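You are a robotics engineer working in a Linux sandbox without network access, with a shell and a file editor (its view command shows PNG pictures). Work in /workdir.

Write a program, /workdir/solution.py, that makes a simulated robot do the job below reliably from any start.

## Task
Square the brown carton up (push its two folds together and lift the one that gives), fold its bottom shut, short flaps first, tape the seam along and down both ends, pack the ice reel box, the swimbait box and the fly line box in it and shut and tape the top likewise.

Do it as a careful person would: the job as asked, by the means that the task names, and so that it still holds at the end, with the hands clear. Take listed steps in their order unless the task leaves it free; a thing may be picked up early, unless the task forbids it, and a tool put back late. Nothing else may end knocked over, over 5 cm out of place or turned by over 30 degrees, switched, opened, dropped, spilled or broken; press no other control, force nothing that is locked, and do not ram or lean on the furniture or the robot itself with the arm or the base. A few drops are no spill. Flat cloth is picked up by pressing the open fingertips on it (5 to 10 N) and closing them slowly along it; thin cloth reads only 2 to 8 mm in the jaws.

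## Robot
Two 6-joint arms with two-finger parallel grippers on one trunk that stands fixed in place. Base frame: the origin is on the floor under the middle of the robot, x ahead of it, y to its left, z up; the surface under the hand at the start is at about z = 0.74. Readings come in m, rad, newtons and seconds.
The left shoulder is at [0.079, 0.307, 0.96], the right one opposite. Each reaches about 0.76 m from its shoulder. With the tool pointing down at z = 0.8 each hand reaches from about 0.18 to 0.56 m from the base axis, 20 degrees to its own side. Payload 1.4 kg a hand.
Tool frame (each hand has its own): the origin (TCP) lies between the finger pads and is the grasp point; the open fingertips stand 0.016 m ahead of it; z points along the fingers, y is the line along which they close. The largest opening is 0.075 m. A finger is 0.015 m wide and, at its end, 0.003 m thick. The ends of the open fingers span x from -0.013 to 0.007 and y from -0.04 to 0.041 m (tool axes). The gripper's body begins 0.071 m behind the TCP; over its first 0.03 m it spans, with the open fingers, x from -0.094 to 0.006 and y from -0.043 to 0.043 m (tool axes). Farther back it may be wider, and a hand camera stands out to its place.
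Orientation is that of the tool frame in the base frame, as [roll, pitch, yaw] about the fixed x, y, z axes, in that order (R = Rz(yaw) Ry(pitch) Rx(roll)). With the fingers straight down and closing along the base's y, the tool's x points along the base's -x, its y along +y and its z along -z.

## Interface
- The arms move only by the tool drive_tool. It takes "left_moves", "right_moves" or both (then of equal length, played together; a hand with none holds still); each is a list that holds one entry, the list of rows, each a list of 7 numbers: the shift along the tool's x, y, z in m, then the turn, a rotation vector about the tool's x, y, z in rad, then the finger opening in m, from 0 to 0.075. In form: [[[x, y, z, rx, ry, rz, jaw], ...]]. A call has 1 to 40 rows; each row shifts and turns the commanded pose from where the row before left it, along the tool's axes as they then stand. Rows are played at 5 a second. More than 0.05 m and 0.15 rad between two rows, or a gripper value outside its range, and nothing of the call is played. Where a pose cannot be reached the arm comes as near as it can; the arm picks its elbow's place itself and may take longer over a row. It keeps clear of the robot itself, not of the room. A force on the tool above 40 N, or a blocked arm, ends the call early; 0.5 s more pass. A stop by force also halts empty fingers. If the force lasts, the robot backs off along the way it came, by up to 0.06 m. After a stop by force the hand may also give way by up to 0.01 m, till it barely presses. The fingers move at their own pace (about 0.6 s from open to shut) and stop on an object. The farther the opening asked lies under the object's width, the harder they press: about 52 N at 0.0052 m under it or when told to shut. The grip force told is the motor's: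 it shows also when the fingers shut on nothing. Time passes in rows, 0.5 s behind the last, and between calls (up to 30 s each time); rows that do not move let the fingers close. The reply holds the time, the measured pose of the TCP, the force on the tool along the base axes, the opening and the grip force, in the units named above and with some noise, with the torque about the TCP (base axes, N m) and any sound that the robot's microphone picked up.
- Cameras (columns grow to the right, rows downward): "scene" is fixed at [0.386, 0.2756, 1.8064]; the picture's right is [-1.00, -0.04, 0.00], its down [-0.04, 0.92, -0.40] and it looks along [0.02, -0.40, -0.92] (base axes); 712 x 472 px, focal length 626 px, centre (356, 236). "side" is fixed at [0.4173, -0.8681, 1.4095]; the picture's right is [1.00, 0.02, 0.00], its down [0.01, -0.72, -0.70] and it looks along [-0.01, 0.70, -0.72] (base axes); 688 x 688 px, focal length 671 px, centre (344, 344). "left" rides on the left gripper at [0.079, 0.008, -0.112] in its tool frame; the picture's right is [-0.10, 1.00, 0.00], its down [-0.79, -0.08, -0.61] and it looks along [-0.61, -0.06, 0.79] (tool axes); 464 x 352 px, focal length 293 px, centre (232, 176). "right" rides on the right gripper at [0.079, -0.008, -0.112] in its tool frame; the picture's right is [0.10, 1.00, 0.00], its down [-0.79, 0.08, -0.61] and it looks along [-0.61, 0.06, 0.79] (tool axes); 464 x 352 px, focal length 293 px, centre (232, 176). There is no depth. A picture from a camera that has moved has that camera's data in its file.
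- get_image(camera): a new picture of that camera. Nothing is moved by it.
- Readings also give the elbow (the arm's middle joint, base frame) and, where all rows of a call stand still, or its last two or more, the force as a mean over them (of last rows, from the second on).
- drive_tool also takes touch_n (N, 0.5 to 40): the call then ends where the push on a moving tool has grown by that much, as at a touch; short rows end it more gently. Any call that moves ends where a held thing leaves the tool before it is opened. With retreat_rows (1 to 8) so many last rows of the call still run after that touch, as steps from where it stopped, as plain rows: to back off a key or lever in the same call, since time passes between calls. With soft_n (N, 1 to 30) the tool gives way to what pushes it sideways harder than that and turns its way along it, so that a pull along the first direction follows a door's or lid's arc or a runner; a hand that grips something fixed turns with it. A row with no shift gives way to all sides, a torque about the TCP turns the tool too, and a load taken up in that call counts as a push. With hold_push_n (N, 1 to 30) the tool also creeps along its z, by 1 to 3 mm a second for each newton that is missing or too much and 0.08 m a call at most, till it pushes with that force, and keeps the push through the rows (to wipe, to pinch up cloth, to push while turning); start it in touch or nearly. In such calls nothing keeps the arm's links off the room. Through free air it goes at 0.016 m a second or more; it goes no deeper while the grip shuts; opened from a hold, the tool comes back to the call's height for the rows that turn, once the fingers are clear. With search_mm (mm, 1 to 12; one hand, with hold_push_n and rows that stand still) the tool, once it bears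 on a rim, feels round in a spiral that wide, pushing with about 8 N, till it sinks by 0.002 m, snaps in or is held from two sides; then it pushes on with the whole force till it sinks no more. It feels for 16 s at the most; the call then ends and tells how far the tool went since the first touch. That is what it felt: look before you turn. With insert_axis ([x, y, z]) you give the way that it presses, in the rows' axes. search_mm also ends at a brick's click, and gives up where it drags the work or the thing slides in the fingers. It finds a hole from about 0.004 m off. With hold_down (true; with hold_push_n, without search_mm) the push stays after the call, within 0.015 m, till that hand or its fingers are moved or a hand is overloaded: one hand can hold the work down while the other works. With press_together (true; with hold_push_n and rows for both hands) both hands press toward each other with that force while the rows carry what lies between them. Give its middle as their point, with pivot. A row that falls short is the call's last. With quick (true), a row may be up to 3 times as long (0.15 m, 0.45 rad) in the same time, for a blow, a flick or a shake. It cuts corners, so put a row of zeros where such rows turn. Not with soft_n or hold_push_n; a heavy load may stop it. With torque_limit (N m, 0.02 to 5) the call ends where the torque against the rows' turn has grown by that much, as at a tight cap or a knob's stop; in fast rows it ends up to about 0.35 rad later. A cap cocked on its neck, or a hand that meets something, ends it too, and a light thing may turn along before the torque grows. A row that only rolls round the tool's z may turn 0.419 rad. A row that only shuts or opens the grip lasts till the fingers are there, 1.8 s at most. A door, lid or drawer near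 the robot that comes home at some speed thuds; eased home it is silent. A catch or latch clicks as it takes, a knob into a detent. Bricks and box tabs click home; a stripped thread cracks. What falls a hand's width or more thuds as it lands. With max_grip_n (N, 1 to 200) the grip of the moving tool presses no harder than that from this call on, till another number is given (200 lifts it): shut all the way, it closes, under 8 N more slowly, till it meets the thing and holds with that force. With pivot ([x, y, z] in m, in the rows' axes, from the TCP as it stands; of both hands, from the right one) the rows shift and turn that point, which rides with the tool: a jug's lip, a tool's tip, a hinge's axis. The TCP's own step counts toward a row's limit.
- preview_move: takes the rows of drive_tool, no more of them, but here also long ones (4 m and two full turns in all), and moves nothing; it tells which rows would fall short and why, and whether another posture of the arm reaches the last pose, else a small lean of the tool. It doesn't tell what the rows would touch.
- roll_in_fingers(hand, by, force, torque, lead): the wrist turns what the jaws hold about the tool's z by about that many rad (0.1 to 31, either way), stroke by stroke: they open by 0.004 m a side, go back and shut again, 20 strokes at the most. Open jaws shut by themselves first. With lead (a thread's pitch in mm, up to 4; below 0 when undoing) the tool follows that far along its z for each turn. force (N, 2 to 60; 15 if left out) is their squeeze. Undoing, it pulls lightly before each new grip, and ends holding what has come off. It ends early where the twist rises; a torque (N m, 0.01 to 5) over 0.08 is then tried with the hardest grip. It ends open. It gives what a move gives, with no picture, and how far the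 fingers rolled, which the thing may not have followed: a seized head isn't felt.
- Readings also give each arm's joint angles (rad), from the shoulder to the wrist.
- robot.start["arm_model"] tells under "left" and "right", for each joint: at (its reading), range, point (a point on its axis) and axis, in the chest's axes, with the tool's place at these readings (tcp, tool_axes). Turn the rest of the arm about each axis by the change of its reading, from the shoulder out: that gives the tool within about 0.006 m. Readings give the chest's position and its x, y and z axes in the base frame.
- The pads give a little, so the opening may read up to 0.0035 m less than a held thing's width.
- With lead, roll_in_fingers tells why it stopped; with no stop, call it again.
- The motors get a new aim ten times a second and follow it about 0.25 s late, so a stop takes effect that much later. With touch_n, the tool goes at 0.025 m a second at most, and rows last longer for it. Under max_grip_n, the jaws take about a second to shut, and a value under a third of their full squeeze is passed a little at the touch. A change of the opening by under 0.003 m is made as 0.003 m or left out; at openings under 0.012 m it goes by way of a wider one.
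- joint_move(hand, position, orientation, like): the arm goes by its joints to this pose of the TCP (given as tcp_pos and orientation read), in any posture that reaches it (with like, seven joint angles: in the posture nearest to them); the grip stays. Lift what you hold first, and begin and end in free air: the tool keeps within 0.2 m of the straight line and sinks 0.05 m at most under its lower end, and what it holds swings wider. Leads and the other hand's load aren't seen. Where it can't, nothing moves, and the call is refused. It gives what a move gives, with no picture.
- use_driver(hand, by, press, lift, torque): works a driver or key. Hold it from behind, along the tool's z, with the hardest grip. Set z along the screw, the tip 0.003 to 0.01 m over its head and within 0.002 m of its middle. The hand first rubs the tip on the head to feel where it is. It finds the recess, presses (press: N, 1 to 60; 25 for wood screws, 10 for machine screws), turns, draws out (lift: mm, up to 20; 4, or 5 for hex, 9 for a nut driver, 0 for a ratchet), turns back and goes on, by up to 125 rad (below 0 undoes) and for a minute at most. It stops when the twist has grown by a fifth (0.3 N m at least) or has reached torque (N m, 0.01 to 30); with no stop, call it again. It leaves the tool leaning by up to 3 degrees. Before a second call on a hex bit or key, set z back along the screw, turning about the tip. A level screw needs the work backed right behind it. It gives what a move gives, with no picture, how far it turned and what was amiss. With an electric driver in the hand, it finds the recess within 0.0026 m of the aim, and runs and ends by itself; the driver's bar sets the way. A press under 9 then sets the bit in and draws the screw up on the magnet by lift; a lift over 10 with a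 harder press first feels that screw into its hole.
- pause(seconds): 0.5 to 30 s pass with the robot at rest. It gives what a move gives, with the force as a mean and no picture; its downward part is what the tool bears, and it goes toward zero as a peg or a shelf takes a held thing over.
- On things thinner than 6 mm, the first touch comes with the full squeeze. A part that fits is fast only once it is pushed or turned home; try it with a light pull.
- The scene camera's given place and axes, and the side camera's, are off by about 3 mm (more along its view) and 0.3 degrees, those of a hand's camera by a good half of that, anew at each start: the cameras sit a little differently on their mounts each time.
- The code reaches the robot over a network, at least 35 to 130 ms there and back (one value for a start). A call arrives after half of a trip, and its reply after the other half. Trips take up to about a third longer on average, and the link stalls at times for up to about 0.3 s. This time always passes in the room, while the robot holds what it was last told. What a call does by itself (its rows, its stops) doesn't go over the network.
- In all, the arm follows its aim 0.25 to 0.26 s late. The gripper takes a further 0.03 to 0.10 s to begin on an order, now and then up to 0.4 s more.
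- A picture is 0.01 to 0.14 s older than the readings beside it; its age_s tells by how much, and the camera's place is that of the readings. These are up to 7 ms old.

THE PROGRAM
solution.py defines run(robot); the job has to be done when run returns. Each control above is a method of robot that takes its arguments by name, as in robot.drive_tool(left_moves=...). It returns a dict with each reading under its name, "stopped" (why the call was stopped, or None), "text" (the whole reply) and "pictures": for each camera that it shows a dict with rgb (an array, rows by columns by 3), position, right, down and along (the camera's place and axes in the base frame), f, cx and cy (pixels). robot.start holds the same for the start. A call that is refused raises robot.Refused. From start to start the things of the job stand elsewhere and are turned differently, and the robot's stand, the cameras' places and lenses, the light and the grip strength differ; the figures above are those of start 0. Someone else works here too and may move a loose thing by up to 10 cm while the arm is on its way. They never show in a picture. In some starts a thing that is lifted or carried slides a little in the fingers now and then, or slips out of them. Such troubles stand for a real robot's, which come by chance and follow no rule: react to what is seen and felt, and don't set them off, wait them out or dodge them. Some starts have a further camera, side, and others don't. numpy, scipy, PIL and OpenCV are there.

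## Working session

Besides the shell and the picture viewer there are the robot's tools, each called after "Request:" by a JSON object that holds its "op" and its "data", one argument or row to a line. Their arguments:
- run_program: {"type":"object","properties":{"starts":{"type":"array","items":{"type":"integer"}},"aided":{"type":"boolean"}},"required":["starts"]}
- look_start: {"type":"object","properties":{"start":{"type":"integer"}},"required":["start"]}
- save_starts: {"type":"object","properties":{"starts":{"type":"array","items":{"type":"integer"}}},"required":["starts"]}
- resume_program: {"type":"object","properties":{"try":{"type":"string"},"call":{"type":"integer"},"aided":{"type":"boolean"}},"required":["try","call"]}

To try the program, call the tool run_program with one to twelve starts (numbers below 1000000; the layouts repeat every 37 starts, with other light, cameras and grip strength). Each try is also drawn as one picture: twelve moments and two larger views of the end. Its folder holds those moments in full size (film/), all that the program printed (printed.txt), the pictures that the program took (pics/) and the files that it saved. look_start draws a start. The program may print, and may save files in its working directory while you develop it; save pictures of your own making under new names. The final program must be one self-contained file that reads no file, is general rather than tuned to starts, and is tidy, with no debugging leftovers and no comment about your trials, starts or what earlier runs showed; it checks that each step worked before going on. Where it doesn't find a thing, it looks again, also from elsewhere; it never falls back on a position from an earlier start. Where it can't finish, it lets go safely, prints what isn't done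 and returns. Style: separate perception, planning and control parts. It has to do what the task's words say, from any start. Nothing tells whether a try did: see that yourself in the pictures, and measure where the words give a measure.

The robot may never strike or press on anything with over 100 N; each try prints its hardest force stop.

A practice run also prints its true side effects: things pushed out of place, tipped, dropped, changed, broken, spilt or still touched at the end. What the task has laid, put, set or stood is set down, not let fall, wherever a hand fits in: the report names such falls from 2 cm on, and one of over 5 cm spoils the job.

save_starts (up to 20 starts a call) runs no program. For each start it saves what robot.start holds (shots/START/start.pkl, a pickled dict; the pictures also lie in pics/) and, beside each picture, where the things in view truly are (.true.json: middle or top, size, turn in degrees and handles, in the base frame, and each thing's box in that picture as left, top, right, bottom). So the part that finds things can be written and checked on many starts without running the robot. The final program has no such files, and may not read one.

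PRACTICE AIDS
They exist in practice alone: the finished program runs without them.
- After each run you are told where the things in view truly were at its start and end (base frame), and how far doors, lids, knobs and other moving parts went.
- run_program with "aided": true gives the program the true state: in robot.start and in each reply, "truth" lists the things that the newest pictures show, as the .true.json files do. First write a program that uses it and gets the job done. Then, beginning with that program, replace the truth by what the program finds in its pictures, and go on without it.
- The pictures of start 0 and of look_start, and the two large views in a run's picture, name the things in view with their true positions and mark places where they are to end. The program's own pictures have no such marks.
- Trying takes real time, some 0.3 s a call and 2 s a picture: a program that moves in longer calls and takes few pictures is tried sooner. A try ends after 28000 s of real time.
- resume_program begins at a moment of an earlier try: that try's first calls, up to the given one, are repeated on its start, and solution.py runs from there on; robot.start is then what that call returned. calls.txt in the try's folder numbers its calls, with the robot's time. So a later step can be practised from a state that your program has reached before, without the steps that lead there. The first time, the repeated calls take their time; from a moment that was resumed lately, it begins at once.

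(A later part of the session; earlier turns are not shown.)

```bash
cd /workdir; cat src/10_geometry.py src/20_arm.py src/22_shapes.py
```

```text
import copy
import itertools

import cv2
import numpy as np
from scipy import ndimage
from scipy.spatial import ConvexHull
from scipy.spatial.transform import Rotation

# ----------------------------------------------------------------------------------------------
# Geometry: poses are 4 x 4 matrices in the base frame (or stacks of them), lengths in m, angles in rad
# ----------------------------------------------------------------------------------------------

X, Y, Z = np.eye(3)
DEG = np.pi / 180
HANDS = ("left", "right")
SIDE = {"left": 1.0, "right": -1.0}
OTHER = {"left": "right", "right": "left"}


def vec(*values):
    return np.array(values, float)


def unit(v):
    return v / np.linalg.norm(v, axis=-1, keepdims=True)


def dot(a, b):
    return np.sum(a * b, axis=-1)


def cross(a, b):
    return a[..., [1, 2, 0]] * b[..., [2, 0, 1]] - a[..., [2, 0, 1]] * b[..., [1, 2, 0]]


def wrap(angle, period=2 * np.pi):
    return (angle + period / 2) % period - period / 2


def swung(first, second, angle):
    """The direction that lies so far from the first toward the second, which is square to it."""
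    angle = np.asarray(angle)[..., None]
    return np.cos(angle) * first + np.sin(angle) * second


def heading(direction):
    return np.arctan2(direction[..., 1], direction[..., 0])


def rot(rotvec):
    rotvec = np.asarray(rotvec, float)
    if rotvec.ndim == 1:
        return cv2.Rodrigues(rotvec)[0]
    return Rotation.from_rotvec(rotvec.reshape(-1, 3)).as_matrix().reshape(rotvec.shape + (3,))


def rotvec_of(matrix):
    return Rotation.from_matrix(matrix[:3, :3]).as_rotvec()


def pose(position=(0, 0, 0), axes=np.eye(3)):
    result = np.zeros(np.broadcast_shapes(np.shape(position)[:-1], axes.shape[:-2]) + (4, 4))
    result[..., :3, :3], result[..., :3, 3], result[..., 3, 3] = axes, position, 1
    return result


def upright(position, yaw):
    return pose(position, rot(np.asarray(yaw)[..., None] * Z))


def inverse(frame):
    axes = np.swapaxes(frame[..., :3, :3], -1, -2)
    return pose(-dot(axes, frame[..., None, :3, 3]), axes)


def apply(frame, points):
    """One point, or rows of points, carried from a frame (or from each of a stack) into its parent."""
    points = np.asarray(points, float)
    origin = frame[..., :3, 3] if points.ndim == 1 else frame[..., None, :3, 3]
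    return points @ np.swapaxes(frame[..., :3, :3], -1, -2) + origin


def shifted(frame, by):
    return pose(frame[..., :3, 3] + by, frame[..., :3, :3])


def turned(frame, rotvec, about):
    return pose(about, rot(rotvec)) @ shifted(frame, -np.asarray(about))


def between(first, second, share):
    share = np.asarray(share)[..., None]
    turn = rotvec_of(first[:3, :3].T @ second[:3, :3])
    return pose(first[:3, 3] + share * (second[:3, 3] - first[:3, 3]), first[:3, :3] @ rot(share * turn))


def gap(first, second):
    """Distance and angle between two poses."""
    cosine = (np.sum(first[..., :3, :3] * second[..., :3, :3], axis=(-1, -2)) - 1) / 2
    return np.linalg.norm(second[..., :3, 3] - first[..., :3, 3], axis=-1), np.arccos(np.clip(cosine, -1, 1))


def tool_axes(along, toward_camera):
    """Tool orientation with the fingers along one direction and the tool's x nearest to another."""
    y = unit(cross(along, toward_camera))
    z = np.broadcast_to(unit(along), y.shape)
    return np.stack([cross(y, z), y, z], axis=-1)


def placed(point, axes, at):
    """The pose with these axes that brings one of its own points to a place."""
    return pose(at - dot(axes, np.asarray(point)[..., None, :]), axes)


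def grid(*ranges):
    """All combinations of the values, as one flat array for each range."""
    return [values.ravel() for values in np.meshgrid(*ranges, indexing="ij")]


# ----------------------------------------------------------------------------------------------
# The arm's kinematics
# ----------------------------------------------------------------------------------------------

ARM_BASE = {"left": vec(0.06, 0.3, 0.96), "right": vec(0.06, -0.3, 0.96)}
SHOULDER_OFFSET, UPPER_ARM, FOREARM, FOREARM_BEND, WRIST_LINK = 0.02, 0.264, 0.2522, 0.2403, 0.074
WRIST_IN_TOOL = vec(-0.044, 0, -0.1663)
TIP = vec(-0.003, 0, 0.016)
JOINT_LOW = vec(-2.58, -1.535, 0.30, -1.535, -1.535, -2.059)
JOINT_HIGH = vec(2.58, 2.059, 3.054, 1.535, 1.535, 2.059)
SERVO_GIVE = 1 / vec(320, 400, 300, 15, 15, 15)
LINK_GIVE = vec(1.5, 1.7, 0.7, 8, 8, 8) / 1000
LINK_MASSES = vec(1.0, 1.0, 0.35, 0.35, 0.6)


def arm_posture(hand, tool):
    """Joint angles (yaw, shoulder, elbow, wrist pitch, wrist yaw, roll) and the arm's corner points."""
    centre = apply(tool, WRIST_IN_TOOL)
    yaw = heading(centre - ARM_BASE[hand])
    out = swung(X, Y, yaw)
    along = tool[..., :3, 2]
    pitch = np.arctan2(dot(along, out), along[..., 2]) % (2 * np.pi)
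    link, axis = swung(Z, out, pitch), swung(Z, out, pitch - np.pi / 2)
    wrist_yaw = np.arctan2(dot(cross(link, along), axis), dot(link, along))
    roll = np.arctan2(dot(tool[..., :3, 1], axis), -dot(tool[..., :3, 0], axis))
    shoulder = ARM_BASE[hand] + SHOULDER_OFFSET * out
    wrist = centre - WRIST_LINK * link
    span = wrist - shoulder
    cosine = (dot(span, span) - UPPER_ARM ** 2 - FOREARM ** 2) / (2 * UPPER_ARM * FOREARM)
    bend = np.arccos(np.clip(cosine, -1, 1))
    lift = np.arctan2(dot(span, out), span[..., 2]) - np.arctan2(FOREARM * np.sin(bend),
                                                                 UPPER_ARM + FOREARM * np.cos(bend))
    elbow = shoulder + UPPER_ARM * swung(Z, out, lift)
    bend = bend + FOREARM_BEND
    joints = [yaw, lift, bend - 2 * np.maximum(cosine - 1, 0), pitch - lift - bend, wrist_yaw, roll]
    return np.stack(joints, axis=-1), (shoulder, elbow, wrist, centre)


def reach_margin(hand, tool):
    """How far the nearest joint is from its end; below zero where the pose is out of reach."""
    joints = arm_posture(hand, tool)[0]
    return np.minimum(joints - JOINT_LOW, JOINT_HIGH - joints).min(axis=-1)


def arm_forward(hand, joints):
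    """Tool pose for these joint angles, with a point on each joint's axis and the axes."""
    yaw, lift, bend, wrist_pitch, wrist_yaw, roll = np.moveaxis(joints, -1, 0)
    out = swung(X, Y, yaw)
    across = cross(Z, out)
    pitch = lift + bend + wrist_pitch
    link, axis = swung(Z, out, pitch), swung(Z, out, pitch - np.pi / 2)
    shoulder = ARM_BASE[hand] + SHOULDER_OFFSET * out
    elbow = shoulder + UPPER_ARM * swung(Z, out, lift)
    wrist = elbow + FOREARM * swung(Z, out, lift + bend - FOREARM_BEND)
    centre = wrist + WRIST_LINK * link
    along = swung(link, cross(axis, link), wrist_yaw)
    axes = tool_axes(along, swung(-axis, cross(axis, along), roll))
    points = np.stack([shoulder - SHOULDER_OFFSET * out, shoulder, elbow, wrist, centre, centre], axis=-2)
    turns = np.stack([Z + 0 * out, across, across, across, axis, along], axis=-2)
    return placed(WRIST_IN_TOOL, axes, centre), points, turns


def joint_torques(hand, tool, force, point=TIP):
    _, points, turns = arm_forward(hand, arm_posture(hand, tool)[0])
    return dot(cross(turns, apply(tool, point)[..., None, :] - points), np.asarray(force)[..., None, :])


def bent(hand, tool, change):
    """The tool's pose after small changes of the joint angles."""
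    return arm_forward(hand, arm_posture(hand, tool)[0] + change)[0]


def pressing(hand, tool, force, point=TIP):
    """The pose to command so that the soft arm holds the tool here while its point pushes with a force."""
    return bent(hand, tool, joint_torques(hand, tool, force, point) * (SERVO_GIVE + LINK_GIVE))


def sag(hand, tool):
    """How far the arm's own weight bends each joint, unseen by the motors."""
    _, points, turns = arm_forward(hand, arm_posture(hand, tool)[0])
    shoulder, elbow, wrist, centre = np.moveaxis(points, -2, 0)[1:5]
    middles = [(shoulder + elbow) / 2, (elbow + wrist) / 2, 0.3 * wrist + 0.7 * centre, centre,
               apply(tool, (-0.044, 0, -0.09))]
    torques = sum(-9.81 * mass * cross(turns, middle[..., None, :] - points)[..., 2] * (np.arange(6) < link + 2)
                  for link, (mass, middle) in enumerate(zip(LINK_MASSES, middles)))
    return torques * LINK_GIVE


# ----------------------------------------------------------------------------------------------
# Shapes of the things. A carton's frame lies amid its walls, x along the seam, z toward the end at work
# ----------------------------------------------------------------------------------------------

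TABLE = 0.74
BOARD, FLAP = 0.0035, 0.0764
INSIDE = vec(0.22, 0.15)
SIDES = (X, -X, Y, -Y)
SHORTS, LONGS = (0, 1), (2, 3)
SHUT = np.pi / 2
LID = 0.0524
FLAT = 2 * DEG
ITEMS = {"ice reel box": ("blue", (0.085, 0.056, 0.04)),
         "fly line box": ("yellow", (0.09, 0.052, 0.035)),
         "swimbait box": ("green", (0.125, 0.045, 0.03))}
HANDLE, ROLL, ROLLER = vec(-0.091, -0.017, 0), vec(0.036, 0.0085, 0), vec(0.1415, -0.0505, 0)
ROLLER_RADIUS, GUN_WEIGHT, GUN_WEIGHT_POINT = 0.012, 4.0, vec(0.02, 0, 0)
CORNERS = np.column_stack(grid(*[[-1, 1]] * 3))


class Block:
    """A box."""

    def __init__(self, frame, size):
        self.frame, self.half = frame, np.asarray(size, float) / 2

    def corners(self):
        return apply(self.frame, CORNERS * self.half)

    def local(self, points):
        return (points - self.frame[:3, 3]) @ self.frame[:3, :3]

    def distance(self, points):
        beyond = np.abs(self.local(points)) - self.half
        outside = np.maximum(beyond, 0)
        return np.sqrt(dot(outside, outside)) + np.minimum(beyond.max(axis=-1), 0)

    def hides(self, eye, points):
        """Whether the box lies between the eye and each point."""
        start, way = self.local(eye), self.local(points) - self.local(eye) + 1e-12
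        first, second = (-self.half - start) / way, (self.half - start) / way
        enters, leaves = np.minimum(first, second).max(axis=-1), np.maximum(first, second).min(axis=-1)
        return (enters < leaves) & (enters < 1) & (leaves > 0)

    def balls(self, pitch=0.04):
        """Balls that fill the box."""
        radius = min(self.half.min(), pitch / 2)
        ticks = [np.linspace(radius - h, h - radius, int(np.ceil(2 * (h - radius) / pitch)) + 1) for h in self.half]
        points = np.column_stack(grid(*ticks))
        return np.column_stack([apply(self.frame, points), np.full(len(points), radius)])

    def rim(self, inset, pitch):
        """Points a little within the box's edges."""
        half = np.maximum(self.half - inset, 0)
        points = np.column_stack(grid(*[np.linspace(-h, h, int(np.ceil(2 * h / pitch)) + 1) for h in half]))
        return apply(self.frame, points[np.isclose(np.abs(points), half).sum(axis=1) >= 2])


def moved(frame, blocks, grown=0.0):
    return [Block(frame @ block.frame, 2 * (block.half + grown)) for block in blocks]


def disc(middle, radius, height, strips=6):
    size = 2 * radius * np.cos(np.pi / 2 / strips), 2 * radius * np.sin(np.pi / 2 / strips), height
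    return [Block(upright(middle, np.pi * k / strips), size) for k in range(strips)]


def crease(side):
    """The middle of the upper crease of the wall that faces this way."""
    return side * (np.append(INSIDE, 0) + BOARD) / 2 + Z * (0.0467 if side[0] else 0.0506)


def span(side):
    return INSIDE[1] if side[0] else INSIDE[0]


def wall(side):
    return Block(pose(crease(side) * (1, 1, 0), np.column_stack([Z, cross(side, Z), side])),
                 (2 * crease(side)[2], span(side), BOARD))


def flap(side, angle, end=1):
    """A flap of the upper (1) or lower (-1) end; its x runs out from the crease and its z faces outward."""
    out, face = swung(end * Z, -side, angle), swung(side, end * Z, angle)
    return Block(pose(crease(side) * (1, 1, end) + out * FLAP / 2, np.column_stack([out, cross(face, out), face])),
                 (FLAP, span(side) - 2 * BOARD, BOARD))


def lying(place, opened):
    """The frame of a carton that lies on a long wall at this place, whose x runs to the fold that lifts."""
    height = BOARD + INSIDE[1] / 2 * np.sin(opened)
    return place @ pose(height * Z + INSIDE[1] / 2 * np.cos(opened) * X, np.column_stack([X, Z, -Y]))


class Thing:
    """Something on the table: coloured parts to know it by, solid blocks to keep clear of, and its pose."""

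    def __init__(self, name, parts, solids):
        self.name, self.parts, self.solids = name, parts, solids
        self.frame = None

    def blocks(self, grown=0.0):
        return [] if self.frame is None else moved(self.frame, self.solids, grown)

    def corners(self):
        return np.vstack([block.corners() for block in self.solids])

    def load(self, grip):
        """The thing as balls in the frame of the tool that holds it so."""
        return np.vstack([block.balls(0.03) for block in moved(inverse(grip), self.solids)])

    def resting(self, frames):
        """These poses, raised or lowered onto the table."""
        return shifted(frames, (TABLE - apply(frames, self.corners())[..., 2].min(axis=-1))[..., None] * Z)


class Carton(Thing):
    """Four walls that may lean, with flaps at both ends; their angles are in the order of SIDES."""

    def __init__(self, lean=FLAT - SHUT, upper=(0, 0, 0, 0), lower=(0, 0, 0, 0), frame=None):
        self.lean, self.upper, self.lower = lean, vec(*upper), vec(*lower)
        hinge = -INSIDE[1] / 2 * Y
        skew = INSIDE[1] * (swung(Y, -X, lean) - Y)
        self.seats = [shifted(turned(pose(), lean * Z, hinge + side * INSIDE[0] / 2), -skew / 2) if side[0]
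                      else pose(skew * side[1] / 2) for side in SIDES]
        solids = [moved(seat, [wall(side), flap(side, high), flap(side, low, -1)])
                  for seat, side, high, low in zip(self.seats, SIDES, upper, lower)]
        super().__init__("brown carton", {"card": sum(solids, [])}, sum(solids, []))
        self.frame = frame

    def changed(self, **changes):
        return Carton(**{"lean": self.lean, "upper": self.upper, "lower": self.lower, "frame": self.frame, **changes})

    def folded(self, flaps, angle):
        return self.changed(upper=np.where(np.isin(range(4), flaps), angle, self.upper))

    def seat(self, index):
        """The frame in which one wall and its flaps lie as they would in a square carton."""
        return self.frame @ self.seats[index]

    def without_flap(self, index):
        return [block for k, block in enumerate(self.blocks()) if k != 3 * index + 1]

    def hull(self):
        low, high = self.corners().min(axis=0), self.corners().max(axis=0)
        return Block(self.frame @ pose((low + high) / 2), high - low)

    def place(self):
        """Where the lower wall of a lying carton is."""
        return self.frame @ inverse(lying(pose(), self.lean + SHUT))

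    def stands(self):
        return self.frame[2, 2] > 0.7

    def half_turned(self):
        """The same carton, described with its x and y reversed."""
        order = [1, 0, 3, 2]
        return Carton(self.lean, self.upper[order], self.lower[order], self.frame @ pose(axes=rot(np.pi * Z)))

    def other_end(self):
        """The same carton, described with the other end as the one at work."""
        order = [0, 1, 3, 2]
        return Carton(-self.lean, self.lower[order], self.upper[order], self.frame @ pose(axes=rot(np.pi * X)))


def item(name):
    colour, size = ITEMS[name]
    return Thing(name, {colour: [Block(pose(), size)]}, [Block(pose(), size)])


def tape_gun():
    """Its x runs from the handle to the nose; it lies on its steel plate, with z up."""
    handle = Block(pose(HANDLE), (0.125, 0.022, 0.032))
    nose = Block(pose((0.1215, -0.035, 0)), (0.064, 0.055, 0.058))
    return Thing("tape gun", {"red": [handle] + disc(ROLL + 0.0225 * Z, 0.0375, 0.003)},
                 [handle, nose] + disc(ROLL, 0.054, 0.058, strips=3))


def leaflet():
    """A board that leans back from its lower edge, with a stand behind it."""
    up = swung(Z, X, 24 * DEG)
    board = Block(pose(0.1475 * up, np.column_stack([up, Y, cross(up, Y)])), (0.295, 0.42, 0.002))
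    return Thing("leaflet", {"paper": [board]}, [board, Block(pose((0.145, 0, 0.1)), (0.11, 0.42, 0.2))])
```

```bash
cd /workdir; cat src/25_clearance.py src/30_vision.py
```

```text
# ----------------------------------------------------------------------------------------------
# The robot's shape and its clearance. Arms are sets of balls, obstacles are blocks
# ----------------------------------------------------------------------------------------------

OPEN = 0.075
FINGER_BALLS = np.array(
    [(x, 0.002, 0.012, 0.004) for x in (-0.009, 0.001)]
    + [(x, 0.003, -0.002, 0.005) for x in (-0.018, -0.008, 0.001)]
    + [(x, 0.005, -0.02, 0.007) for x in (-0.031, -0.016, -0.001)]
    + [(x, 0.008, -0.04, 0.009) for x in (-0.05, -0.027, -0.004)]
    + [(x, 0.011, -0.064, 0.012) for x in (-0.09, -0.062, -0.034, -0.006)])
PALM_BALLS = np.array(
    [(x, y, -0.083, 0.016) for x in (-0.082, -0.044, -0.008) for y in (-0.03, 0, 0.03)]
    + [(-0.044, 0, -0.11, 0.031), (-0.044, 0, -0.14, 0.031), (-0.085, 0, -0.11, 0.018)]
    + [(x, 0, -0.123, 0.009) for x in (0, 0.02, 0.04, 0.06)] + [(0.085, 0, -0.123, 0.018)])
LINK_RADII = vec(0.036, 0.036, 0.045, 0.04, 0.04, 0.04, 0.04, 0.05, 0.04, 0.04, 0.04, 0.05)
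LIMB_ENDS = (15, 30, 39, 42, 47, 49, 55)
FINGERS, PALM, LINKS, UPPER_LINK = slice(0, 30), slice(30, 47), slice(47, 59), slice(55, 59)
TABLE_BLOCK = Block(pose((0.6, 0, TABLE - 0.25)), (1.0, 2.4, 0.5))
TRUNK = [Block(pose((0, 0, 0.83)), (0.32, 0.88, 0.07)), Block(pose((-0.02, 0, 1.3)), (0.09, 0.09, 1.0))]
PLINTHS = [Block(pose(base - 0.06 * Z), (0.09, 0.09, 0.1)) for base in ARM_BASE.values()]


def with_radii(points, radii):
    return np.concatenate([points, np.broadcast_to(radii[:, None], points.shape[:-1] + (1,))], axis=-1)


def moved_balls(frame, balls):
    return with_radii(apply(frame, balls[:, :3]), balls[:, 3])


def arm_balls(hand, tool, opening, load=None):
    """Fingers, palm, links and, last, what the hand carries."""
    finger = FINGER_BALLS + (0, opening / 2, 0, 0)
    joints, (shoulder, elbow, wrist, centre) = arm_posture(hand, tool)
    motor = centre + 0.035 * swung(Z, swung(X, Y, joints[..., 0]), joints[..., 1:4].sum(axis=-1) - np.pi / 2)
    links = [centre, motor] + [wrist + share * (elbow - wrist) for share in np.linspace(0, 1, 6)]
    links += [elbow + share * (shoulder - elbow) for share in (0.25, 0.5, 0.75, 1)]
    balls = [moved_balls(tool, np.vstack([finger, finger * (1, -1, 1, 1), PALM_BALLS])),
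             with_radii(np.stack(links, axis=-2), LINK_RADII)]
    return np.concatenate(balls + ([] if load is None else [moved_balls(tool, load)]), axis=-2)


def clearance(balls, blocks):
    gaps = [(block.distance(balls[..., :3]) - balls[..., 3]).min(axis=-1) for block in blocks]
    return np.min(gaps, axis=0) if gaps else np.ones(balls.shape[:-2])


def spacing(first, second):
    """Smallest gap between two sets of balls."""
    a, b = first[..., :3], second[..., :3]
    squares = dot(a, a)[..., None] + dot(b, b)[..., None, :] - 2 * a @ np.swapaxes(b, -1, -2)
    return (np.sqrt(np.abs(squares)) - first[..., 3, None] - second[..., None, :, 3]).min(axis=(-1, -2))


def own_room(balls):
    """How far an arm and its load stay from the robot's body and from the arm's own upper part."""
    outer = np.delete(balls, np.arange(LINKS.start, LINKS.stop), axis=-2)
    return np.min([clearance(balls, TRUNK), clearance(outer, PLINTHS) - 0.015,
                   spacing(outer, balls[..., UPPER_LINK, :]) - 0.02], axis=0)


def joint_line(start, end, step=0.04):
    count = int(np.ceil(np.abs((end - start) * (1, 1, 1, 0.6, 0.5, 0.4)).max() / step)) + 1
    return np.linspace(start, end, count + 1)[1:]


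def free_path(hand, start, goal, room, wanted=0.025, attempts=1500):
    """Tool poses along a way by the joints that keeps room(tools) over the wanted clearance, or None.

    Close to either end the way may be as tight as that end is.
    """
    ends = [np.clip(arm_posture(hand, tool)[0], JOINT_LOW + 0.02, JOINT_HIGH - 0.02) for tool in (start, goal)]
    tight = [(tool, room(tool) - 0.002) for tool in (start, goal)]

    def is_open(first, second):
        line = joint_line(first, second)
        tools = arm_forward(hand, line)[0]
        need = np.min([least + 0.15 * np.maximum(gap(tools, end)[0] - 0.01, 0) for end, least in tight], axis=0)
        ahead = dot(apply(tools, WRIST_IN_TOOL) - ARM_BASE[hand], swung(X, Y, line[:, 0]))
        return ahead.min() > 0.08 and np.all(room(tools) >= np.minimum(need, wanted))

    random = np.random.default_rng(0)
    trees = [[[end]] for end in ends]
    way = ends if is_open(*ends) else None
    for attempt in range(attempts):
        if way is not None:
            break
        grown, other = trees[attempt % 2], trees[1 - attempt % 2]
        branch = grown[random.integers(len(grown))]
        step = random.normal(size=6) * (0.5, 0.5, 0.5, 1, 1, 1) - (0, 0.3, 0.2, 0, 0, 0)
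        joints = np.clip(branch[-1] + step * random.choice([0.1, 0.3, 0.6]), JOINT_LOW + 0.1, JOINT_HIGH - 0.1)
        if is_open(branch[-1], joints):
            grown.append(branch + [joints])
            for twig in sorted(other, key=lambda b: np.linalg.norm(b[-1] - joints))[:2]:
                if way is None and is_open(joints, twig[-1]):
                    way = (grown[-1] + twig[::-1])[::1 - 2 * (attempt % 2)]
    if way is None:
        return None
    path, here = [], 0
    while here < len(way) - 1:
        there = next(k for k in range(len(way) - 1, here, -1) if k == here + 1 or is_open(way[here], way[k]))
        path += list(arm_forward(hand, joint_line(way[here], way[there]))[0])
        here = there
    return path + [goal]


# ----------------------------------------------------------------------------------------------
# Perception: pictures, colours and outlines
# ----------------------------------------------------------------------------------------------

# A colour is a line of (log red/green, log blue/green) values from pale to deep, with a tolerance,
# and the least and the most brightness beside that of the table.
TABLE_COLOUR = vec(-0.06, 0.045)
COLOURS = {
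    "card": ((0.28, -0.40), (0.40, -0.62), 0.12, (0.2, 9)),
    "tape": ((0.47, -0.85), (0.66, -1.50), 0.15, (0.2, 9)),
    "blue": ((-0.27, 0.46), (-0.70, 0.95), 0.17, (0.12, 9)),
    "green": ((-0.36, -0.42), (-1.20, -0.95), 0.24, (0.15, 9)),
    "yellow": ((0.20, -0.90), (0.32, -2.40), 0.19, (0.2, 9)),
    "red": ((0.75, -0.05), (1.80, -0.20), 0.28, (0.2, 9)),
    "paper": ((0.0, -0.02), (0.14, -0.2), 0.09, (1.1, 9)),
    "table": ((-0.05, 0.03), (-0.10, 0.10), 0.06, (0.6, 1.35)),
}
PRINTED = ("blue", "green", "yellow", "paper")
EDGES = [(a, b) for a, b in itertools.combinations(range(8), 2) if np.abs(CORNERS[a] - CORNERS[b]).sum() == 2]


def sample(image, pixels):
    flat = pixels.reshape(-1, 2)[:, ::-1].T
    planes = image.reshape(*image.shape[:2], -1)
    values = [ndimage.map_coordinates(planes[..., k], flat, order=1, mode="nearest") for k in range(planes.shape[2])]
    return np.stack(values, axis=-1).reshape(pixels.shape[:-1] + image.shape[2:])


def camera_frame(picture):
    return pose(picture["position"], unit(np.array([picture[k] for k in ("right", "down", "along")])).T)


class View:
    """A picture with its camera's pose and a mask of the parts in which the robot is not in the way."""

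    def __init__(self, camera, picture, calibration, arms):
        self.camera, self.given = camera, camera_frame(picture)
        self.frame = calibration.camera(camera, self.given)
        self.focal, self.centre = picture["f"], vec(picture["cx"], picture["cy"]) - 0.5
        self.rgb = np.asarray(picture["rgb"], np.float32)
        self.free = np.ones(self.rgb.shape[:2], np.uint8)
        for balls in arms:
            for limb in np.split(balls, LIMB_ENDS):
                self.hide(limb)
        smooth = cv2.GaussianBlur(self.rgb, (0, 0), 0.7) + 3
        self.chroma, self.light = np.log(smooth[..., [0, 2]] / smooth[..., 1:2]), smooth.mean(axis=-1)
        self.balance()
        self.likeness = {}

    def hide(self, balls, margin=3):
        balls = balls[self.depth(balls[:, :3]) > 0.03]
        if len(balls):
            radii = self.focal * balls[:, 3] / self.depth(balls[:, :3]) + margin
            ring = swung(X[:2], Y[:2], np.arange(12) * np.pi / 6)
            self.fill(self.free, self.project(balls[:, :3])[:, None] + radii[:, None, None] * ring, 0)

    def balance(self):
        """Take out the picture's colour cast and brightness, by the table's colour."""
        x, y = grid(np.arange(0.2, 0.8, 0.015), np.arange(-0.7, 0.5, 0.015))
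        pixels = self.project(np.column_stack([x, y, np.full(len(x), TABLE)]))
        pixels = pixels[self.lookup(self.free, pixels) > 0]
        chroma, light = sample(self.chroma, pixels), sample(self.light, pixels)
        table = (np.linalg.norm(chroma - TABLE_COLOUR, axis=-1) < 0.13) & (light > 70) & (light < 200)
        if table.sum() > 40:
            self.chroma -= np.float32(np.median(chroma[table], axis=0) - TABLE_COLOUR)
        self.light /= np.median(light[table]) if table.sum() > 40 else 125

    def like(self, colour):
        """For each pixel, from 0 to 1, how well it matches the colour. Tape and print count as what they are on."""
        if colour not in self.likeness:
            pale, deep, tolerance, (dark, bright) = map(np.float32, COLOURS[colour])
            share = np.clip(dot(self.chroma - pale, deep - pale) / dot(deep - pale, deep - pale), 0, 1)
            off = self.chroma - pale - share[..., None] * (deep - pale)
            likeness = ((self.light > dark) & (self.light < bright)) / (1 + (dot(off, off) / tolerance ** 2) ** 2)
            if colour == "card":
                likeness = np.maximum(likeness, self.like("tape"))
            if colour in PRINTED:
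                likeness = cv2.morphologyEx(likeness, cv2.MORPH_CLOSE, cv2.getStructuringElement(cv2.MORPH_ELLIPSE, (9, 9)))
            self.likeness[colour] = likeness
        return self.likeness[colour]

    def project(self, points, frame=None):
        local = apply(inverse(self.frame if frame is None else frame), points)
        return self.centre + self.focal * local[..., :2] / np.maximum(local[..., 2:], 0.01)

    def depth(self, points):
        return (points - self.frame[:3, 3]) @ self.frame[:3, 2]

    def clear_to(self, points, blocks):
        """Which points the camera has in sight, with neither the robot nor these blocks in the way."""
        seen = (self.lookup(self.free, self.project(points)) > 0) & (self.depth(points) > 0.03)
        for block in blocks:
            seen &= ~block.hides(self.frame[:3, 3], points)
        return seen

    @staticmethod
    def lookup(image, pixels):
        column, row = np.moveaxis(np.rint(pixels).astype(int), -1, 0)
        within = (column >= 0) & (column < image.shape[1]) & (row >= 0) & (row < image.shape[0])
        return image[row * within, column * within] * within

    @staticmethod
    def fill(mask, pixels, value):
        hull = cv2.convexHull(np.int32(8 * np.clip(pixels, -3000, 3000)).reshape(-1, 2))
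        cv2.fillConvexPoly(mask, hull, value, shift=3)

    def cover(self, blocks):
        """The pixels that these blocks would cover."""
        mask = np.zeros_like(self.free)
        for block in blocks:
            if self.depth(block.corners()).max() > 0.02:
                self.fill(mask, self.project(block.corners()), 1)
        return mask


class Outline:
    """Points on the silhouette of some blocks, as one view would show it, with their outward normals."""

    def __init__(self, view, blocks, hiding=(), pitch=6):
        self.view = view
        owners, points, normals = [np.zeros(0, int)], [np.zeros((0, 3))], [np.zeros((0, 2))]
        for index, block in enumerate(blocks):
            facing = CORNERS * block.local(view.frame[:3, 3]) > block.half
            corners = view.project(block.corners())
            for a, b in EDGES:
                length = np.hypot(*(corners[b] - corners[a]))
                count = round(min(length, 600) / pitch)
                if count and facing[a][CORNERS[a] == CORNERS[b]].sum() == 1:
                    normal = (corners[b] - corners[a])[::-1] * (1, -1) / length
                    shares = (np.arange(count)[:, None] + 0.5) / count
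                    owners.append(np.full(count, index))
                    points.append((CORNERS[a] + shares * (CORNERS[b] - CORNERS[a])) * block.half)
                    normals.append(np.tile(normal * np.sign(normal @ (corners[a] - corners.mean(axis=0))), (count, 1)))
        self.owners, self.points, self.normals = map(np.concatenate, (owners, points, normals))
        places = self.places(blocks)
        pixels, covered = view.project(places), view.cover(blocks)
        keep = view.clear_to(places, hiding)
        for out in (-3, 3):
            keep &= view.lookup(view.free, pixels + out * self.normals) > 0
        for out in (2, 4):
            keep &= view.lookup(covered, pixels + out * self.normals) == 0
        self.owners, self.points, self.normals, self.pixels = (
            values[keep] for values in (self.owners, self.points, self.normals, pixels))
        self.scale = view.focal / max(view.depth(blocks[0].frame[:3, 3]), 0.1)
        self.edges, self.weights = self.pixels, np.zeros(len(self.pixels))

    def places(self, blocks):
        frames = np.array([block.frame for block in blocks])[self.owners]
        return dot(frames[:, :3, :3], self.points[:, None]) + frames[:, :3, 3]

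    def search(self, colour, within):
        """Find along each normal where the colour ends, within some distance on the thing."""
        if len(self.pixels):
            reach = int(np.clip(within * self.scale, 3, 40))
            steps = np.arange(-reach - 3, reach + 4)
            lines = self.pixels[:, None] + steps[:, None] * self.normals[:, None]
            likeness = sample(self.view.like(colour), lines)
            free = ndimage.minimum_filter1d(self.view.lookup(self.view.free, lines), 7, axis=1)
            drops = (free * ndimage.correlate1d(likeness, vec(1, 1, 1, 0, -1, -1, -1) / 3, axis=1))[:, 3:-3]
            best = np.argmax(drops * (1 - 0.3 * (steps[3:-3] / reach) ** 2), axis=1)
            self.weights = np.clip(2 * drops[np.arange(len(best)), best] - 0.5, 0, 1)
            self.edges = self.pixels + self.sharpened(self.sharpened(steps[3:-3][best]))[:, None] * self.normals
        return self

    def sharpened(self, offsets):
        across = offsets[:, None] + np.linspace(-2.5, 2.5, 11)
        rgb = sample(self.view.rgb, self.pixels[:, None] + across[..., None] * self.normals[:, None])
        contrast = unit(rgb[:, :2].mean(axis=1) - rgb[:, -2:].mean(axis=1) + 1e-3)
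        contrast -= 0.8 * contrast.mean(axis=1, keepdims=True)
        falls = np.maximum(-np.diff(dot(rgb, contrast[:, None]), axis=1), 1e-3) ** 2
        return dot(falls, across[:, 1:] - 0.25) / falls.sum(axis=1)

    def misses(self, blocks, frame=None):
        """How far the points lie beyond their edges, as a length on the thing."""
        return dot(self.view.project(self.places(blocks), frame) - self.edges, self.normals) / self.scale


def adjust(misses, weights, values, spread, width):
    """Robust Gauss-Newton steps toward small weighted misses, for values that are expected near zero."""
    base = misses(values)
    slopes = np.column_stack([(misses(values + 0.01 * step) - base) * 100 for step in np.diag(spread)])
    change = np.zeros(len(values))
    for scale in width * vec(3, 2, 1.5, 1, 1, 1):
        trust = weights / (1 + ((base + slopes @ change) / scale) ** 2) ** 2 / width ** 2
        normal = slopes.T @ (slopes * trust[:, None]) + np.eye(len(values))
        change = -np.linalg.solve(normal, slopes.T @ (trust * base) + values / spread)
    return values + change * spread


def agreement(outlines, blocks, within=0.0025):
    """How many points of the outlines lie on edges in the pictures, and what share of all they are."""
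    hits = np.concatenate([(line.weights > 0.3) & (np.abs(line.misses(blocks)) < within) for line in outlines])
    return hits.sum(), hits.sum() / max(len(hits), 1)
```

```bash
cd /workdir; cat src/32_finding.py src/40_scene.py src/44_plan_flaps.py
```

```text
# ----------------------------------------------------------------------------------------------
# Perception: calibration, and finding the things
# ----------------------------------------------------------------------------------------------

JOINT_DOUBT = vec(0.5, 1.0, 1.0, 2.0, 2.0, 3.0) * DEG
MOUNT_DOUBT = vec(*[0.0018] * 3, *[0.2 * DEG] * 3)
FIXED_DOUBT = vec(0.003, 0.003, 0.006, *[0.3 * DEG] * 3)
PLACE_DOUBT = vec(0.03, 0.03, 0.3)
NARROWING = (0.024, 0.012, 0.006, 0.003, 0.003)


def read_pose(reading, hand):
    return pose(reading[hand + "_tcp_pos"], Rotation.from_euler("xyz", reading[hand + "_orientation"]).as_matrix())


def nudged(frame, values):
    """A pose slid along the table and turned about its own place."""
    return shifted(turned(frame, values[2] * Z, frame[:3, 3]), (values[0], values[1], 0))


class Calibration:
    """What lies between the told poses of hands and cameras and the true ones."""

    def __init__(self, start):
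        self.cameras = list(start["pictures"])
        self.mounts = {hand: inverse(read_pose(start, hand)) @ camera_frame(start["pictures"][hand]) for hand in HANDS}
        self.doubt = np.concatenate([JOINT_DOUBT] * 2 + [MOUNT_DOUBT if c in HANDS else FIXED_DOUBT for c in self.cameras])
        self.values = np.zeros(len(self.doubt))

    def bent(self, hand, tool, sense):
        offsets = self.values.reshape(-1, 6)[HANDS.index(hand)]
        return bent(hand, tool, sense * (offsets + sag(hand, tool))) @ inverse(bent(hand, tool, 0)) @ tool

    def true(self, hand, read):
        return self.bent(hand, read, 1)

    def read(self, hand, true):
        return self.bent(hand, true, -1)

    def camera(self, camera, given):
        if camera in HANDS:
            given = self.true(camera, given @ inverse(self.mounts[camera])) @ self.mounts[camera]
        error = self.values.reshape(-1, 6)[2 + self.cameras.index(camera)]
        return given @ pose(error[:3], rot(error[3:]))

    def fit(self, views, carton, hiding):
        """Fit all errors, and the carton's place, to its outline in many views. Gives the worst agreement."""
        start, values = carton.frame, np.append(self.values, np.zeros(3))

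        def misses(trial):
            self.values, carton.frame = trial[:-3], nudged(start, trial[-3:])
            blocks = carton.blocks()
            for view in views:
                view.frame = self.camera(view.camera, view.given)
            return np.concatenate([line.misses(blocks) for line in lines])

        for within in (0.036, 0.024) + NARROWING:
            lines = [Outline(view, carton.blocks(), hiding).search("card", within) for view in views]
            weights = 0.05 * np.concatenate([line.weights for line in lines])
            values = adjust(misses, weights, values, np.append(self.doubt, PLACE_DOUBT), within / 3)
            misses(values)
        return min(agreement([line], carton.blocks())[1] for line in lines if len(line.pixels) > 40)


def fitted(views, shape, spread, hiding, narrowing=NARROWING):
    """Fit the values of a shape, which gives a thing for any values, to the views.

    Gives the thing, how many points of its outline agree with the pictures and what share they are.
    """
    values = np.zeros(len(spread))
    (colour, _), = shape(values).parts.items()

    def seen(trial):
        thing = shape(trial)
        return moved(thing.frame, thing.parts[colour])

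    def misses(trial):
        blocks = seen(trial)
        return np.concatenate([line.misses(blocks) for line in lines])

    for within in narrowing:
        lines = [Outline(view, seen(values), hiding).search(colour, within) for view in views]
        weights = np.concatenate([line.weights * (0.15 if line.view.camera in HANDS else 0.1) for line in lines])
        values = adjust(misses, weights, values, spread, within / 3)
    return (shape(values), *agreement(lines, seen(values)))


def at(thing, frame):
    twin = copy.copy(thing)
    twin.frame = frame
    return twin


def refined(views, thing, hiding, narrowing=NARROWING):
    """The thing's place fitted from nearby."""
    return fitted(views, lambda values: at(thing, nudged(thing.frame, values)), PLACE_DOUBT, hiding, narrowing)


def likeliest(views, thing, frames, inset, pitch, count=1):
    """Those of many poses at which the thing's edges lie best within its colour."""
    (colour, blocks), = thing.parts.items()
    points = np.vstack([block.rim(inset, pitch) for block in blocks])
    points = points[np.unique(np.rint(points / (0.7 * pitch)), axis=0, return_index=True)[1]]
    votes = [(view, view.free * np.minimum(2.5 * cv2.blur(view.like(colour), (3, 3)) - 1, 1)) for view in views]
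    scores = np.concatenate([sum(view.lookup(vote, view.project(apply(part, points))).sum(axis=-1) for view, vote in votes)
                             for part in np.array_split(frames, len(frames) // 2000 + 1)])
    chosen = []
    for _ in range(count):
        chosen.append(frames[scores.argmax()])
        distance, angle = gap(frames, chosen[-1])
        scores[(distance < 0.04) & (angle < 25 * DEG)] = -np.inf
    return chosen


def scattered(frame, spots, turns):
    """A pose moved to each spot on the table and turned by each angle."""
    spot, turn = grid(np.arange(len(spots)), turns)
    return upright(np.column_stack([spots[spot], np.full(len(spot), frame[2, 3])]), turn) @ pose(axes=frame[:3, :3])


def spots_in(xs, ys, pitch):
    return np.column_stack(grid(np.arange(*xs, pitch), np.arange(*ys, pitch)))


def spots_with(views, colour, height, count):
    """The spots above the table at which the views agree best on this colour."""
    spots = spots_in((0.1, 0.9), (-0.85, 0.6), 0.008)
    points = np.column_stack([spots, np.full(len(spots), height)])
    votes = sum(view.lookup(view.free * (cv2.blur(view.like(colour), (5, 5)) - 0.2), view.project(points))
                for view in views)
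    best = np.argsort(-votes)[:count]
    return spots[best[votes[best] > 0.2]]


def best_fit(views, things, hiding, least=25, share=0.5):
    """The best of several guesses after fitting, or None if the pictures bear none of them out."""
    fits = [refined(views, thing, hiding, NARROWING[1:]) for thing in things]
    fits = [fit for fit in fits if fit[1] >= least and fit[2] >= share]
    return max(fits, key=lambda fit: fit[1] * fit[2])[0] if fits else None


def find_small(views, thing, attitudes, hiding):
    """An item or the tape gun, anywhere on the table and resting in one of these attitudes."""
    (colour, blocks), = thing.parts.items()
    spots, guesses = spots_with(views, colour, TABLE + 0.03, 150), []
    for axes in attitudes if len(spots) else ():
        frames = scattered(thing.resting(pose(axes=axes)), spots, np.arange(0, 360, 10) * DEG)
        frames = shifted(frames, (frames[:, :3, 3] - apply(frames, blocks[0].frame[:3, 3])) * (1, 1, 0))
        guesses += [at(thing, frame) for frame in likeliest(views, thing, frames, 0.004, 0.012, count=3)]
    return best_fit(views, guesses, hiding)


def find_carton(views, carton, hiding):
    """The carton anywhere on the table, in the shape and attitude that it has."""
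    frames = scattered(carton.frame, spots_in((0.2, 0.66), (-0.5, 0.3), 0.015), np.arange(-90, 90, 6) * DEG)
    guesses = [at(carton, frame) for frame in likeliest(views, carton, frames, 0.008, 0.06, count=3)]
    return best_fit(views, [refined(views, guess, hiding, NARROWING[:1])[0] for guess in guesses], hiding, 60, 0.4)


def right_way_round(views, carton):
    """The flat carton or its half turn, whichever has the slots of its upper layer on dark lines."""
    def darkness(twin):
        along, end, across = grid(np.linspace(0.065, 0.115, 8), [-1, 1], np.linspace(-0.012, 0.012, 17))
        points = apply(twin.place(), np.column_stack([0.04 + across, end * along, np.full(len(end), 0.01)]))
        total = 0
        for view in views:
            light = sample(view.light, view.project(points)).reshape(-1, 17)
            seen = view.clear_to(points, ()).reshape(-1, 17).all(axis=1)
            total += np.sum(seen * (np.median(light, axis=1) - light.min(axis=1) - 0.2))
        return total

    return max(carton, at(carton, nudged(carton.frame, (0, 0, np.pi))), key=darkness)


def find_leaflet(views, hiding):
    board = at(leaflet(), pose(TABLE * Z))
    frames = scattered(board.frame, spots_in((0.45, 0.9), (-0.45, 0.2), 0.012), np.arange(-28, 29, 4) * DEG)
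    guesses = [at(board, frame) for frame in likeliest(views, board, frames, 0.007, 0.02, count=3)]
    return best_fit(views, guesses, hiding, 25, 0.3)


def find_table(views):
    """The outline of the part of the table that the views show."""
    xs, ys = np.arange(0.0, 1.0, 0.01), np.arange(-1.0, 0.8, 0.01)
    points = np.column_stack(grid(xs, ys, [TABLE]))
    votes = sum(view.lookup(view.free * (view.like("table") - 0.3), view.project(points)) for view in views)
    patches, count = ndimage.label(ndimage.binary_opening(votes.reshape(len(xs), -1) > 0.2, iterations=2))
    sizes = np.bincount(patches.ravel(), minlength=2)[1:]
    table = np.isin(patches, 1 + np.flatnonzero(sizes > 0.15 * sizes.max())).ravel()
    return ConvexHull(points[table, :2]).equations if count else None


# ----------------------------------------------------------------------------------------------
# Planning: the scene, and the rating of moves. A worth is the least margin of any joint, in rad,
# or the least clearance, with a centimetre counted as a quarter of a radian
# ----------------------------------------------------------------------------------------------

CARTON, GUN, LEAFLET = "brown carton", "tape gun", "leaflet"
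AMPLE, PER_METRE, LEAST = 0.4, 25, 0.04


class Mishap(Exception):
    """A step has gone wrong; it may be tried again."""


class Scene:
    """What is known of the table and of the things on it."""

    def __init__(self):
        self.things, self.table = {}, None

    @property
    def carton(self):
        return self.things[CARTON]

    def put(self, thing):
        self.things[thing.name] = thing

    def having(self, *things):
        """A copy of the scene in which these things are otherwise."""
        twin = copy.copy(self)
        twin.things = {**self.things, **{thing.name: thing for thing in things}}
        return twin

    def blocks(self, *but):
        """The things as obstacles, a carton as its hull."""
        groups = [[thing.hull()] if name == CARTON else thing.blocks(0.008 * (name == LEAFLET))
                  for name, thing in self.things.items() if name not in but]
        return sum(groups, [])

    def hiding(self, name):
        """What may hide a thing from a camera."""
        return TRUNK + PLINTHS + [block for other, thing in self.things.items() if other != name
                                  for block in thing.blocks()]

    def inland(self, points):
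        """How far points lie within the table's edges."""
        return -(points[..., :2] @ self.table[:, :2].T + self.table[:, 2]).max(axis=-1)


def attitudes(tilts, step=20):
    """Tool orientations with the fingers leaning by these angles from straight down, every way round."""
    tilt, azimuth, roll = grid(np.array(tilts) * DEG, *[np.arange(0, 360, step) * DEG] * 2)
    along, level = swung(-Z, swung(X, Y, azimuth), tilt), swung(Y, -X, azimuth)
    return tool_axes(along, swung(level, cross(along, level), roll))[(tilt > 0) | (azimuth == 0)]


def worth(hand, tools, opening, blocks, load=None, slack=0.0, score=None):
    """The worth of each candidate; tools are stacked by moment, then by candidate. Slack adds to the clearance."""
    tools = np.asarray(tools)
    reach = reach_margin(hand, tools).min(axis=0)
    score = np.minimum(reach - 0.6 * np.maximum(reach - AMPLE / 2, 0), AMPLE if score is None else score)
    for moment in tools:
        keep = np.flatnonzero(score > 0)
        for part in np.array_split(keep, len(keep) // 500 + 1) if len(keep) else ():
            balls = arm_balls(hand, moment[part], opening, load)
            room = np.minimum(clearance(balls, blocks) + slack, own_room(balls) / 2)
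            score[part] = np.minimum(score[part], PER_METRE * room)
    return score


def best(score, what):
    index = np.unravel_index(np.argmax(score), np.shape(score))
    if score[index] < LEAST:
        raise Mishap("the arms find no way to " + what)
    return index if len(index) > 1 else index[0]


def apart(first, second):
    """The worth of the gap between the two arms."""
    return 5 * (spacing(first[..., 1::2, :], second[..., 1::2, :]) - 0.025)


def best_pair(tools, scores, openings, what, count=40):
    """For each hand the index of its candidate, so that both are good and the arms stay apart."""
    picks, balls = {}, {}
    for hand in HANDS:
        order = np.argsort(-scores[hand])[:max(np.sum(scores[hand] > scores[hand].max() / 2), 1)]
        picks[hand] = order[np.unique(np.int32(np.linspace(0, 1, count) ** 2 * (len(order) - 1)))]
        balls[hand] = arm_balls(hand, np.asarray(tools[hand])[:, picks[hand]], openings[hand])
    gaps = np.min([apart(left[:, None], right) for left, right in zip(*balls.values())], axis=0)
    left, right = (scores[hand][picks[hand]] for hand in HANDS)
    score = np.minimum(np.minimum.outer(left, right), gaps) + 0.02 * np.add.outer(left, right)
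    return {hand: picks[hand][index] for hand, index in zip(HANDS, best(score, what))}, score.max()


class Stroke:
    """Tool poses in turn, each with the force that a point of the tool is to push with there."""

    def __init__(self, hand, tools, forces=(0, 0, 0), points=TIP, worth=0.0):
        self.hand, self.tools, self.worth = hand, np.asarray(tools), worth
        self.forces, self.points = (np.broadcast_to(values, (len(tools), 3)) for values in (forces, points))

    def aims(self):
        return [pressing(self.hand, *moment) for moment in zip(self.tools, self.forces, self.points)]


# ----------------------------------------------------------------------------------------------
# Planning: folding flaps. The carton is light and slides, so flaps are pressed from above or pinched
# ----------------------------------------------------------------------------------------------

TIP_HEEL, TIP_TOE, SLANT = vec(-0.013, 0, 0.016), vec(0.007, 0, 0.016), vec(-0.034, 0, -0.015)


def on_edge(side, angle, axes, along):
    """The pose that sets a shut finger's slanted back on a flap's free edge, or its tip on the face; and that point."""
    lower = np.where(axes[..., 2, 1] > 0, -1.0, 1.0)[..., None] * Y
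    slant, tip = SLANT + 0.010 * lower, TIP_HEEL + 0.003 * lower
    out, face = swung(Z, -side, angle), swung(side, Z, angle)
    edge = crease(side) + FLAP * out + BOARD / 2 * face + along[..., None] * cross(Z, side)
    sunk = np.maximum(-dot(dot(axes, (tip - slant)[..., None, :]), face), 0)[..., None]
    return placed(slant, axes, edge + sunk * face), np.where(sunk > 0, tip, slant)


def plan_fold(scene, index, last, firmness=1.0):
    """One hand's stroke that wedges a flap over from above, beginning in the air over it."""
    carton, side = scene.carton, SIDES[index]
    seat, first = carton.seat(index), carton.upper[index]
    axes = attitudes(range(0, 71, 10), 15)
    back = axes @ (SLANT - TIP_HEEL) - 0.007 * np.abs(axes[:, 2, 1:2]) * Z
    slope = np.arctan2(back[:, 2], -back @ side)
    axes = axes[(slope > 17 * DEG) & (slope < 42 * DEG) & (-back @ side > 0.021)]
    pick, along, rise = grid(np.arange(len(axes)), vec(-0.035, 0, 0.035) if side[1] else vec(-0.015, 0.015), vec(0, 30) * DEG)

    def contact(angle, k):
        turn = rise[k] * np.clip((angle - 35 * DEG) / (45 * DEG), 0, 1)
        tool, point = on_edge(side, angle, rot(turn[..., None] * cross(Z, side)) @ axes[pick[k]], along[k])
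        return seat @ tool, point

    angles = np.linspace(first, last, 5)
    tools = np.array([contact(angle, slice(None))[0] for angle in angles])
    others = scene.blocks(CARTON) + [block for block in carton.without_flap(index) if block.frame[2, 3] > seat[2, 3] - 0.01]
    scores = []
    for hand in HANDS:
        score = worth(hand, np.concatenate([shifted(tools[:1], 0.025 * Z), tools]), 0, others, slack=0.003)
        good = score > 0
        for tool, angle in zip(tools, angles):
            body = arm_balls(hand, tool[good], 0)[:, PALM.start:]
            score[good] = np.minimum(score[good], PER_METRE * clearance(body, moved(seat, [flap(side, angle)])))
        scores.append(score - np.abs(along) / 2 - rise / 50)
    hand, k = best(np.array(scores), "fold a flap")
    angles = np.append(first, np.linspace(first, last, 17))
    tools, points = map(np.array, zip(*[contact(angle, k) for angle in angles]))
    down = firmness * np.interp(angles / DEG, (0, 10, 25, 50, 90), (14, 14, 10, 7, 9))
    inward = np.interp(angles / DEG, (0, 8, 25, 50), (2, 4, 2.5, 1))
    forces = -(down[:, None] * Z + inward[:, None] * (seat[:3, :3] @ side)) * (np.arange(len(angles)) > 0)[:, None]
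    return Stroke(HANDS[hand], tools, forces, points, scores[hand][k])


def plan_straddle(scene, index):
    """A hand, and its pose for any opening and height, with one finger outside an end wall and one on its flap."""
    carton, side = scene.carton, SIDES[index]
    seat, across = carton.seat(index), cross(Z, side)
    tilt, camera, along = grid(np.arange(-45, 46, 3) * DEG, vec(-1, 1), np.arange(-0.03, 0.031, 0.01))
    axes = tool_axes(swung(-Z, across, tilt), camera[:, None] * across)

    def astride(opening, height, k=slice(None)):
        inward = opening / 2 - 0.0027 - 0.45 * max(opening - 0.04, 0)
        return seat @ placed(TIP, axes[k], crease(side) - inward * side + height * Z + along[k][..., None] * across)

    beside = [block for k in LONGS for block in carton.blocks()[3 * k:3 * k + 2]] + scene.blocks(CARTON)
    tools = [astride(0.06, height) for height in (0.09, 0.03, -0.037)]
    scores = np.array([worth(hand, tools, 0.06, beside) - np.abs(along) for hand in HANDS])
    hand, k = best(scores, "crease a short flap")
    return HANDS[hand], lambda opening, height: astride(opening, height, k), scores.max()
```

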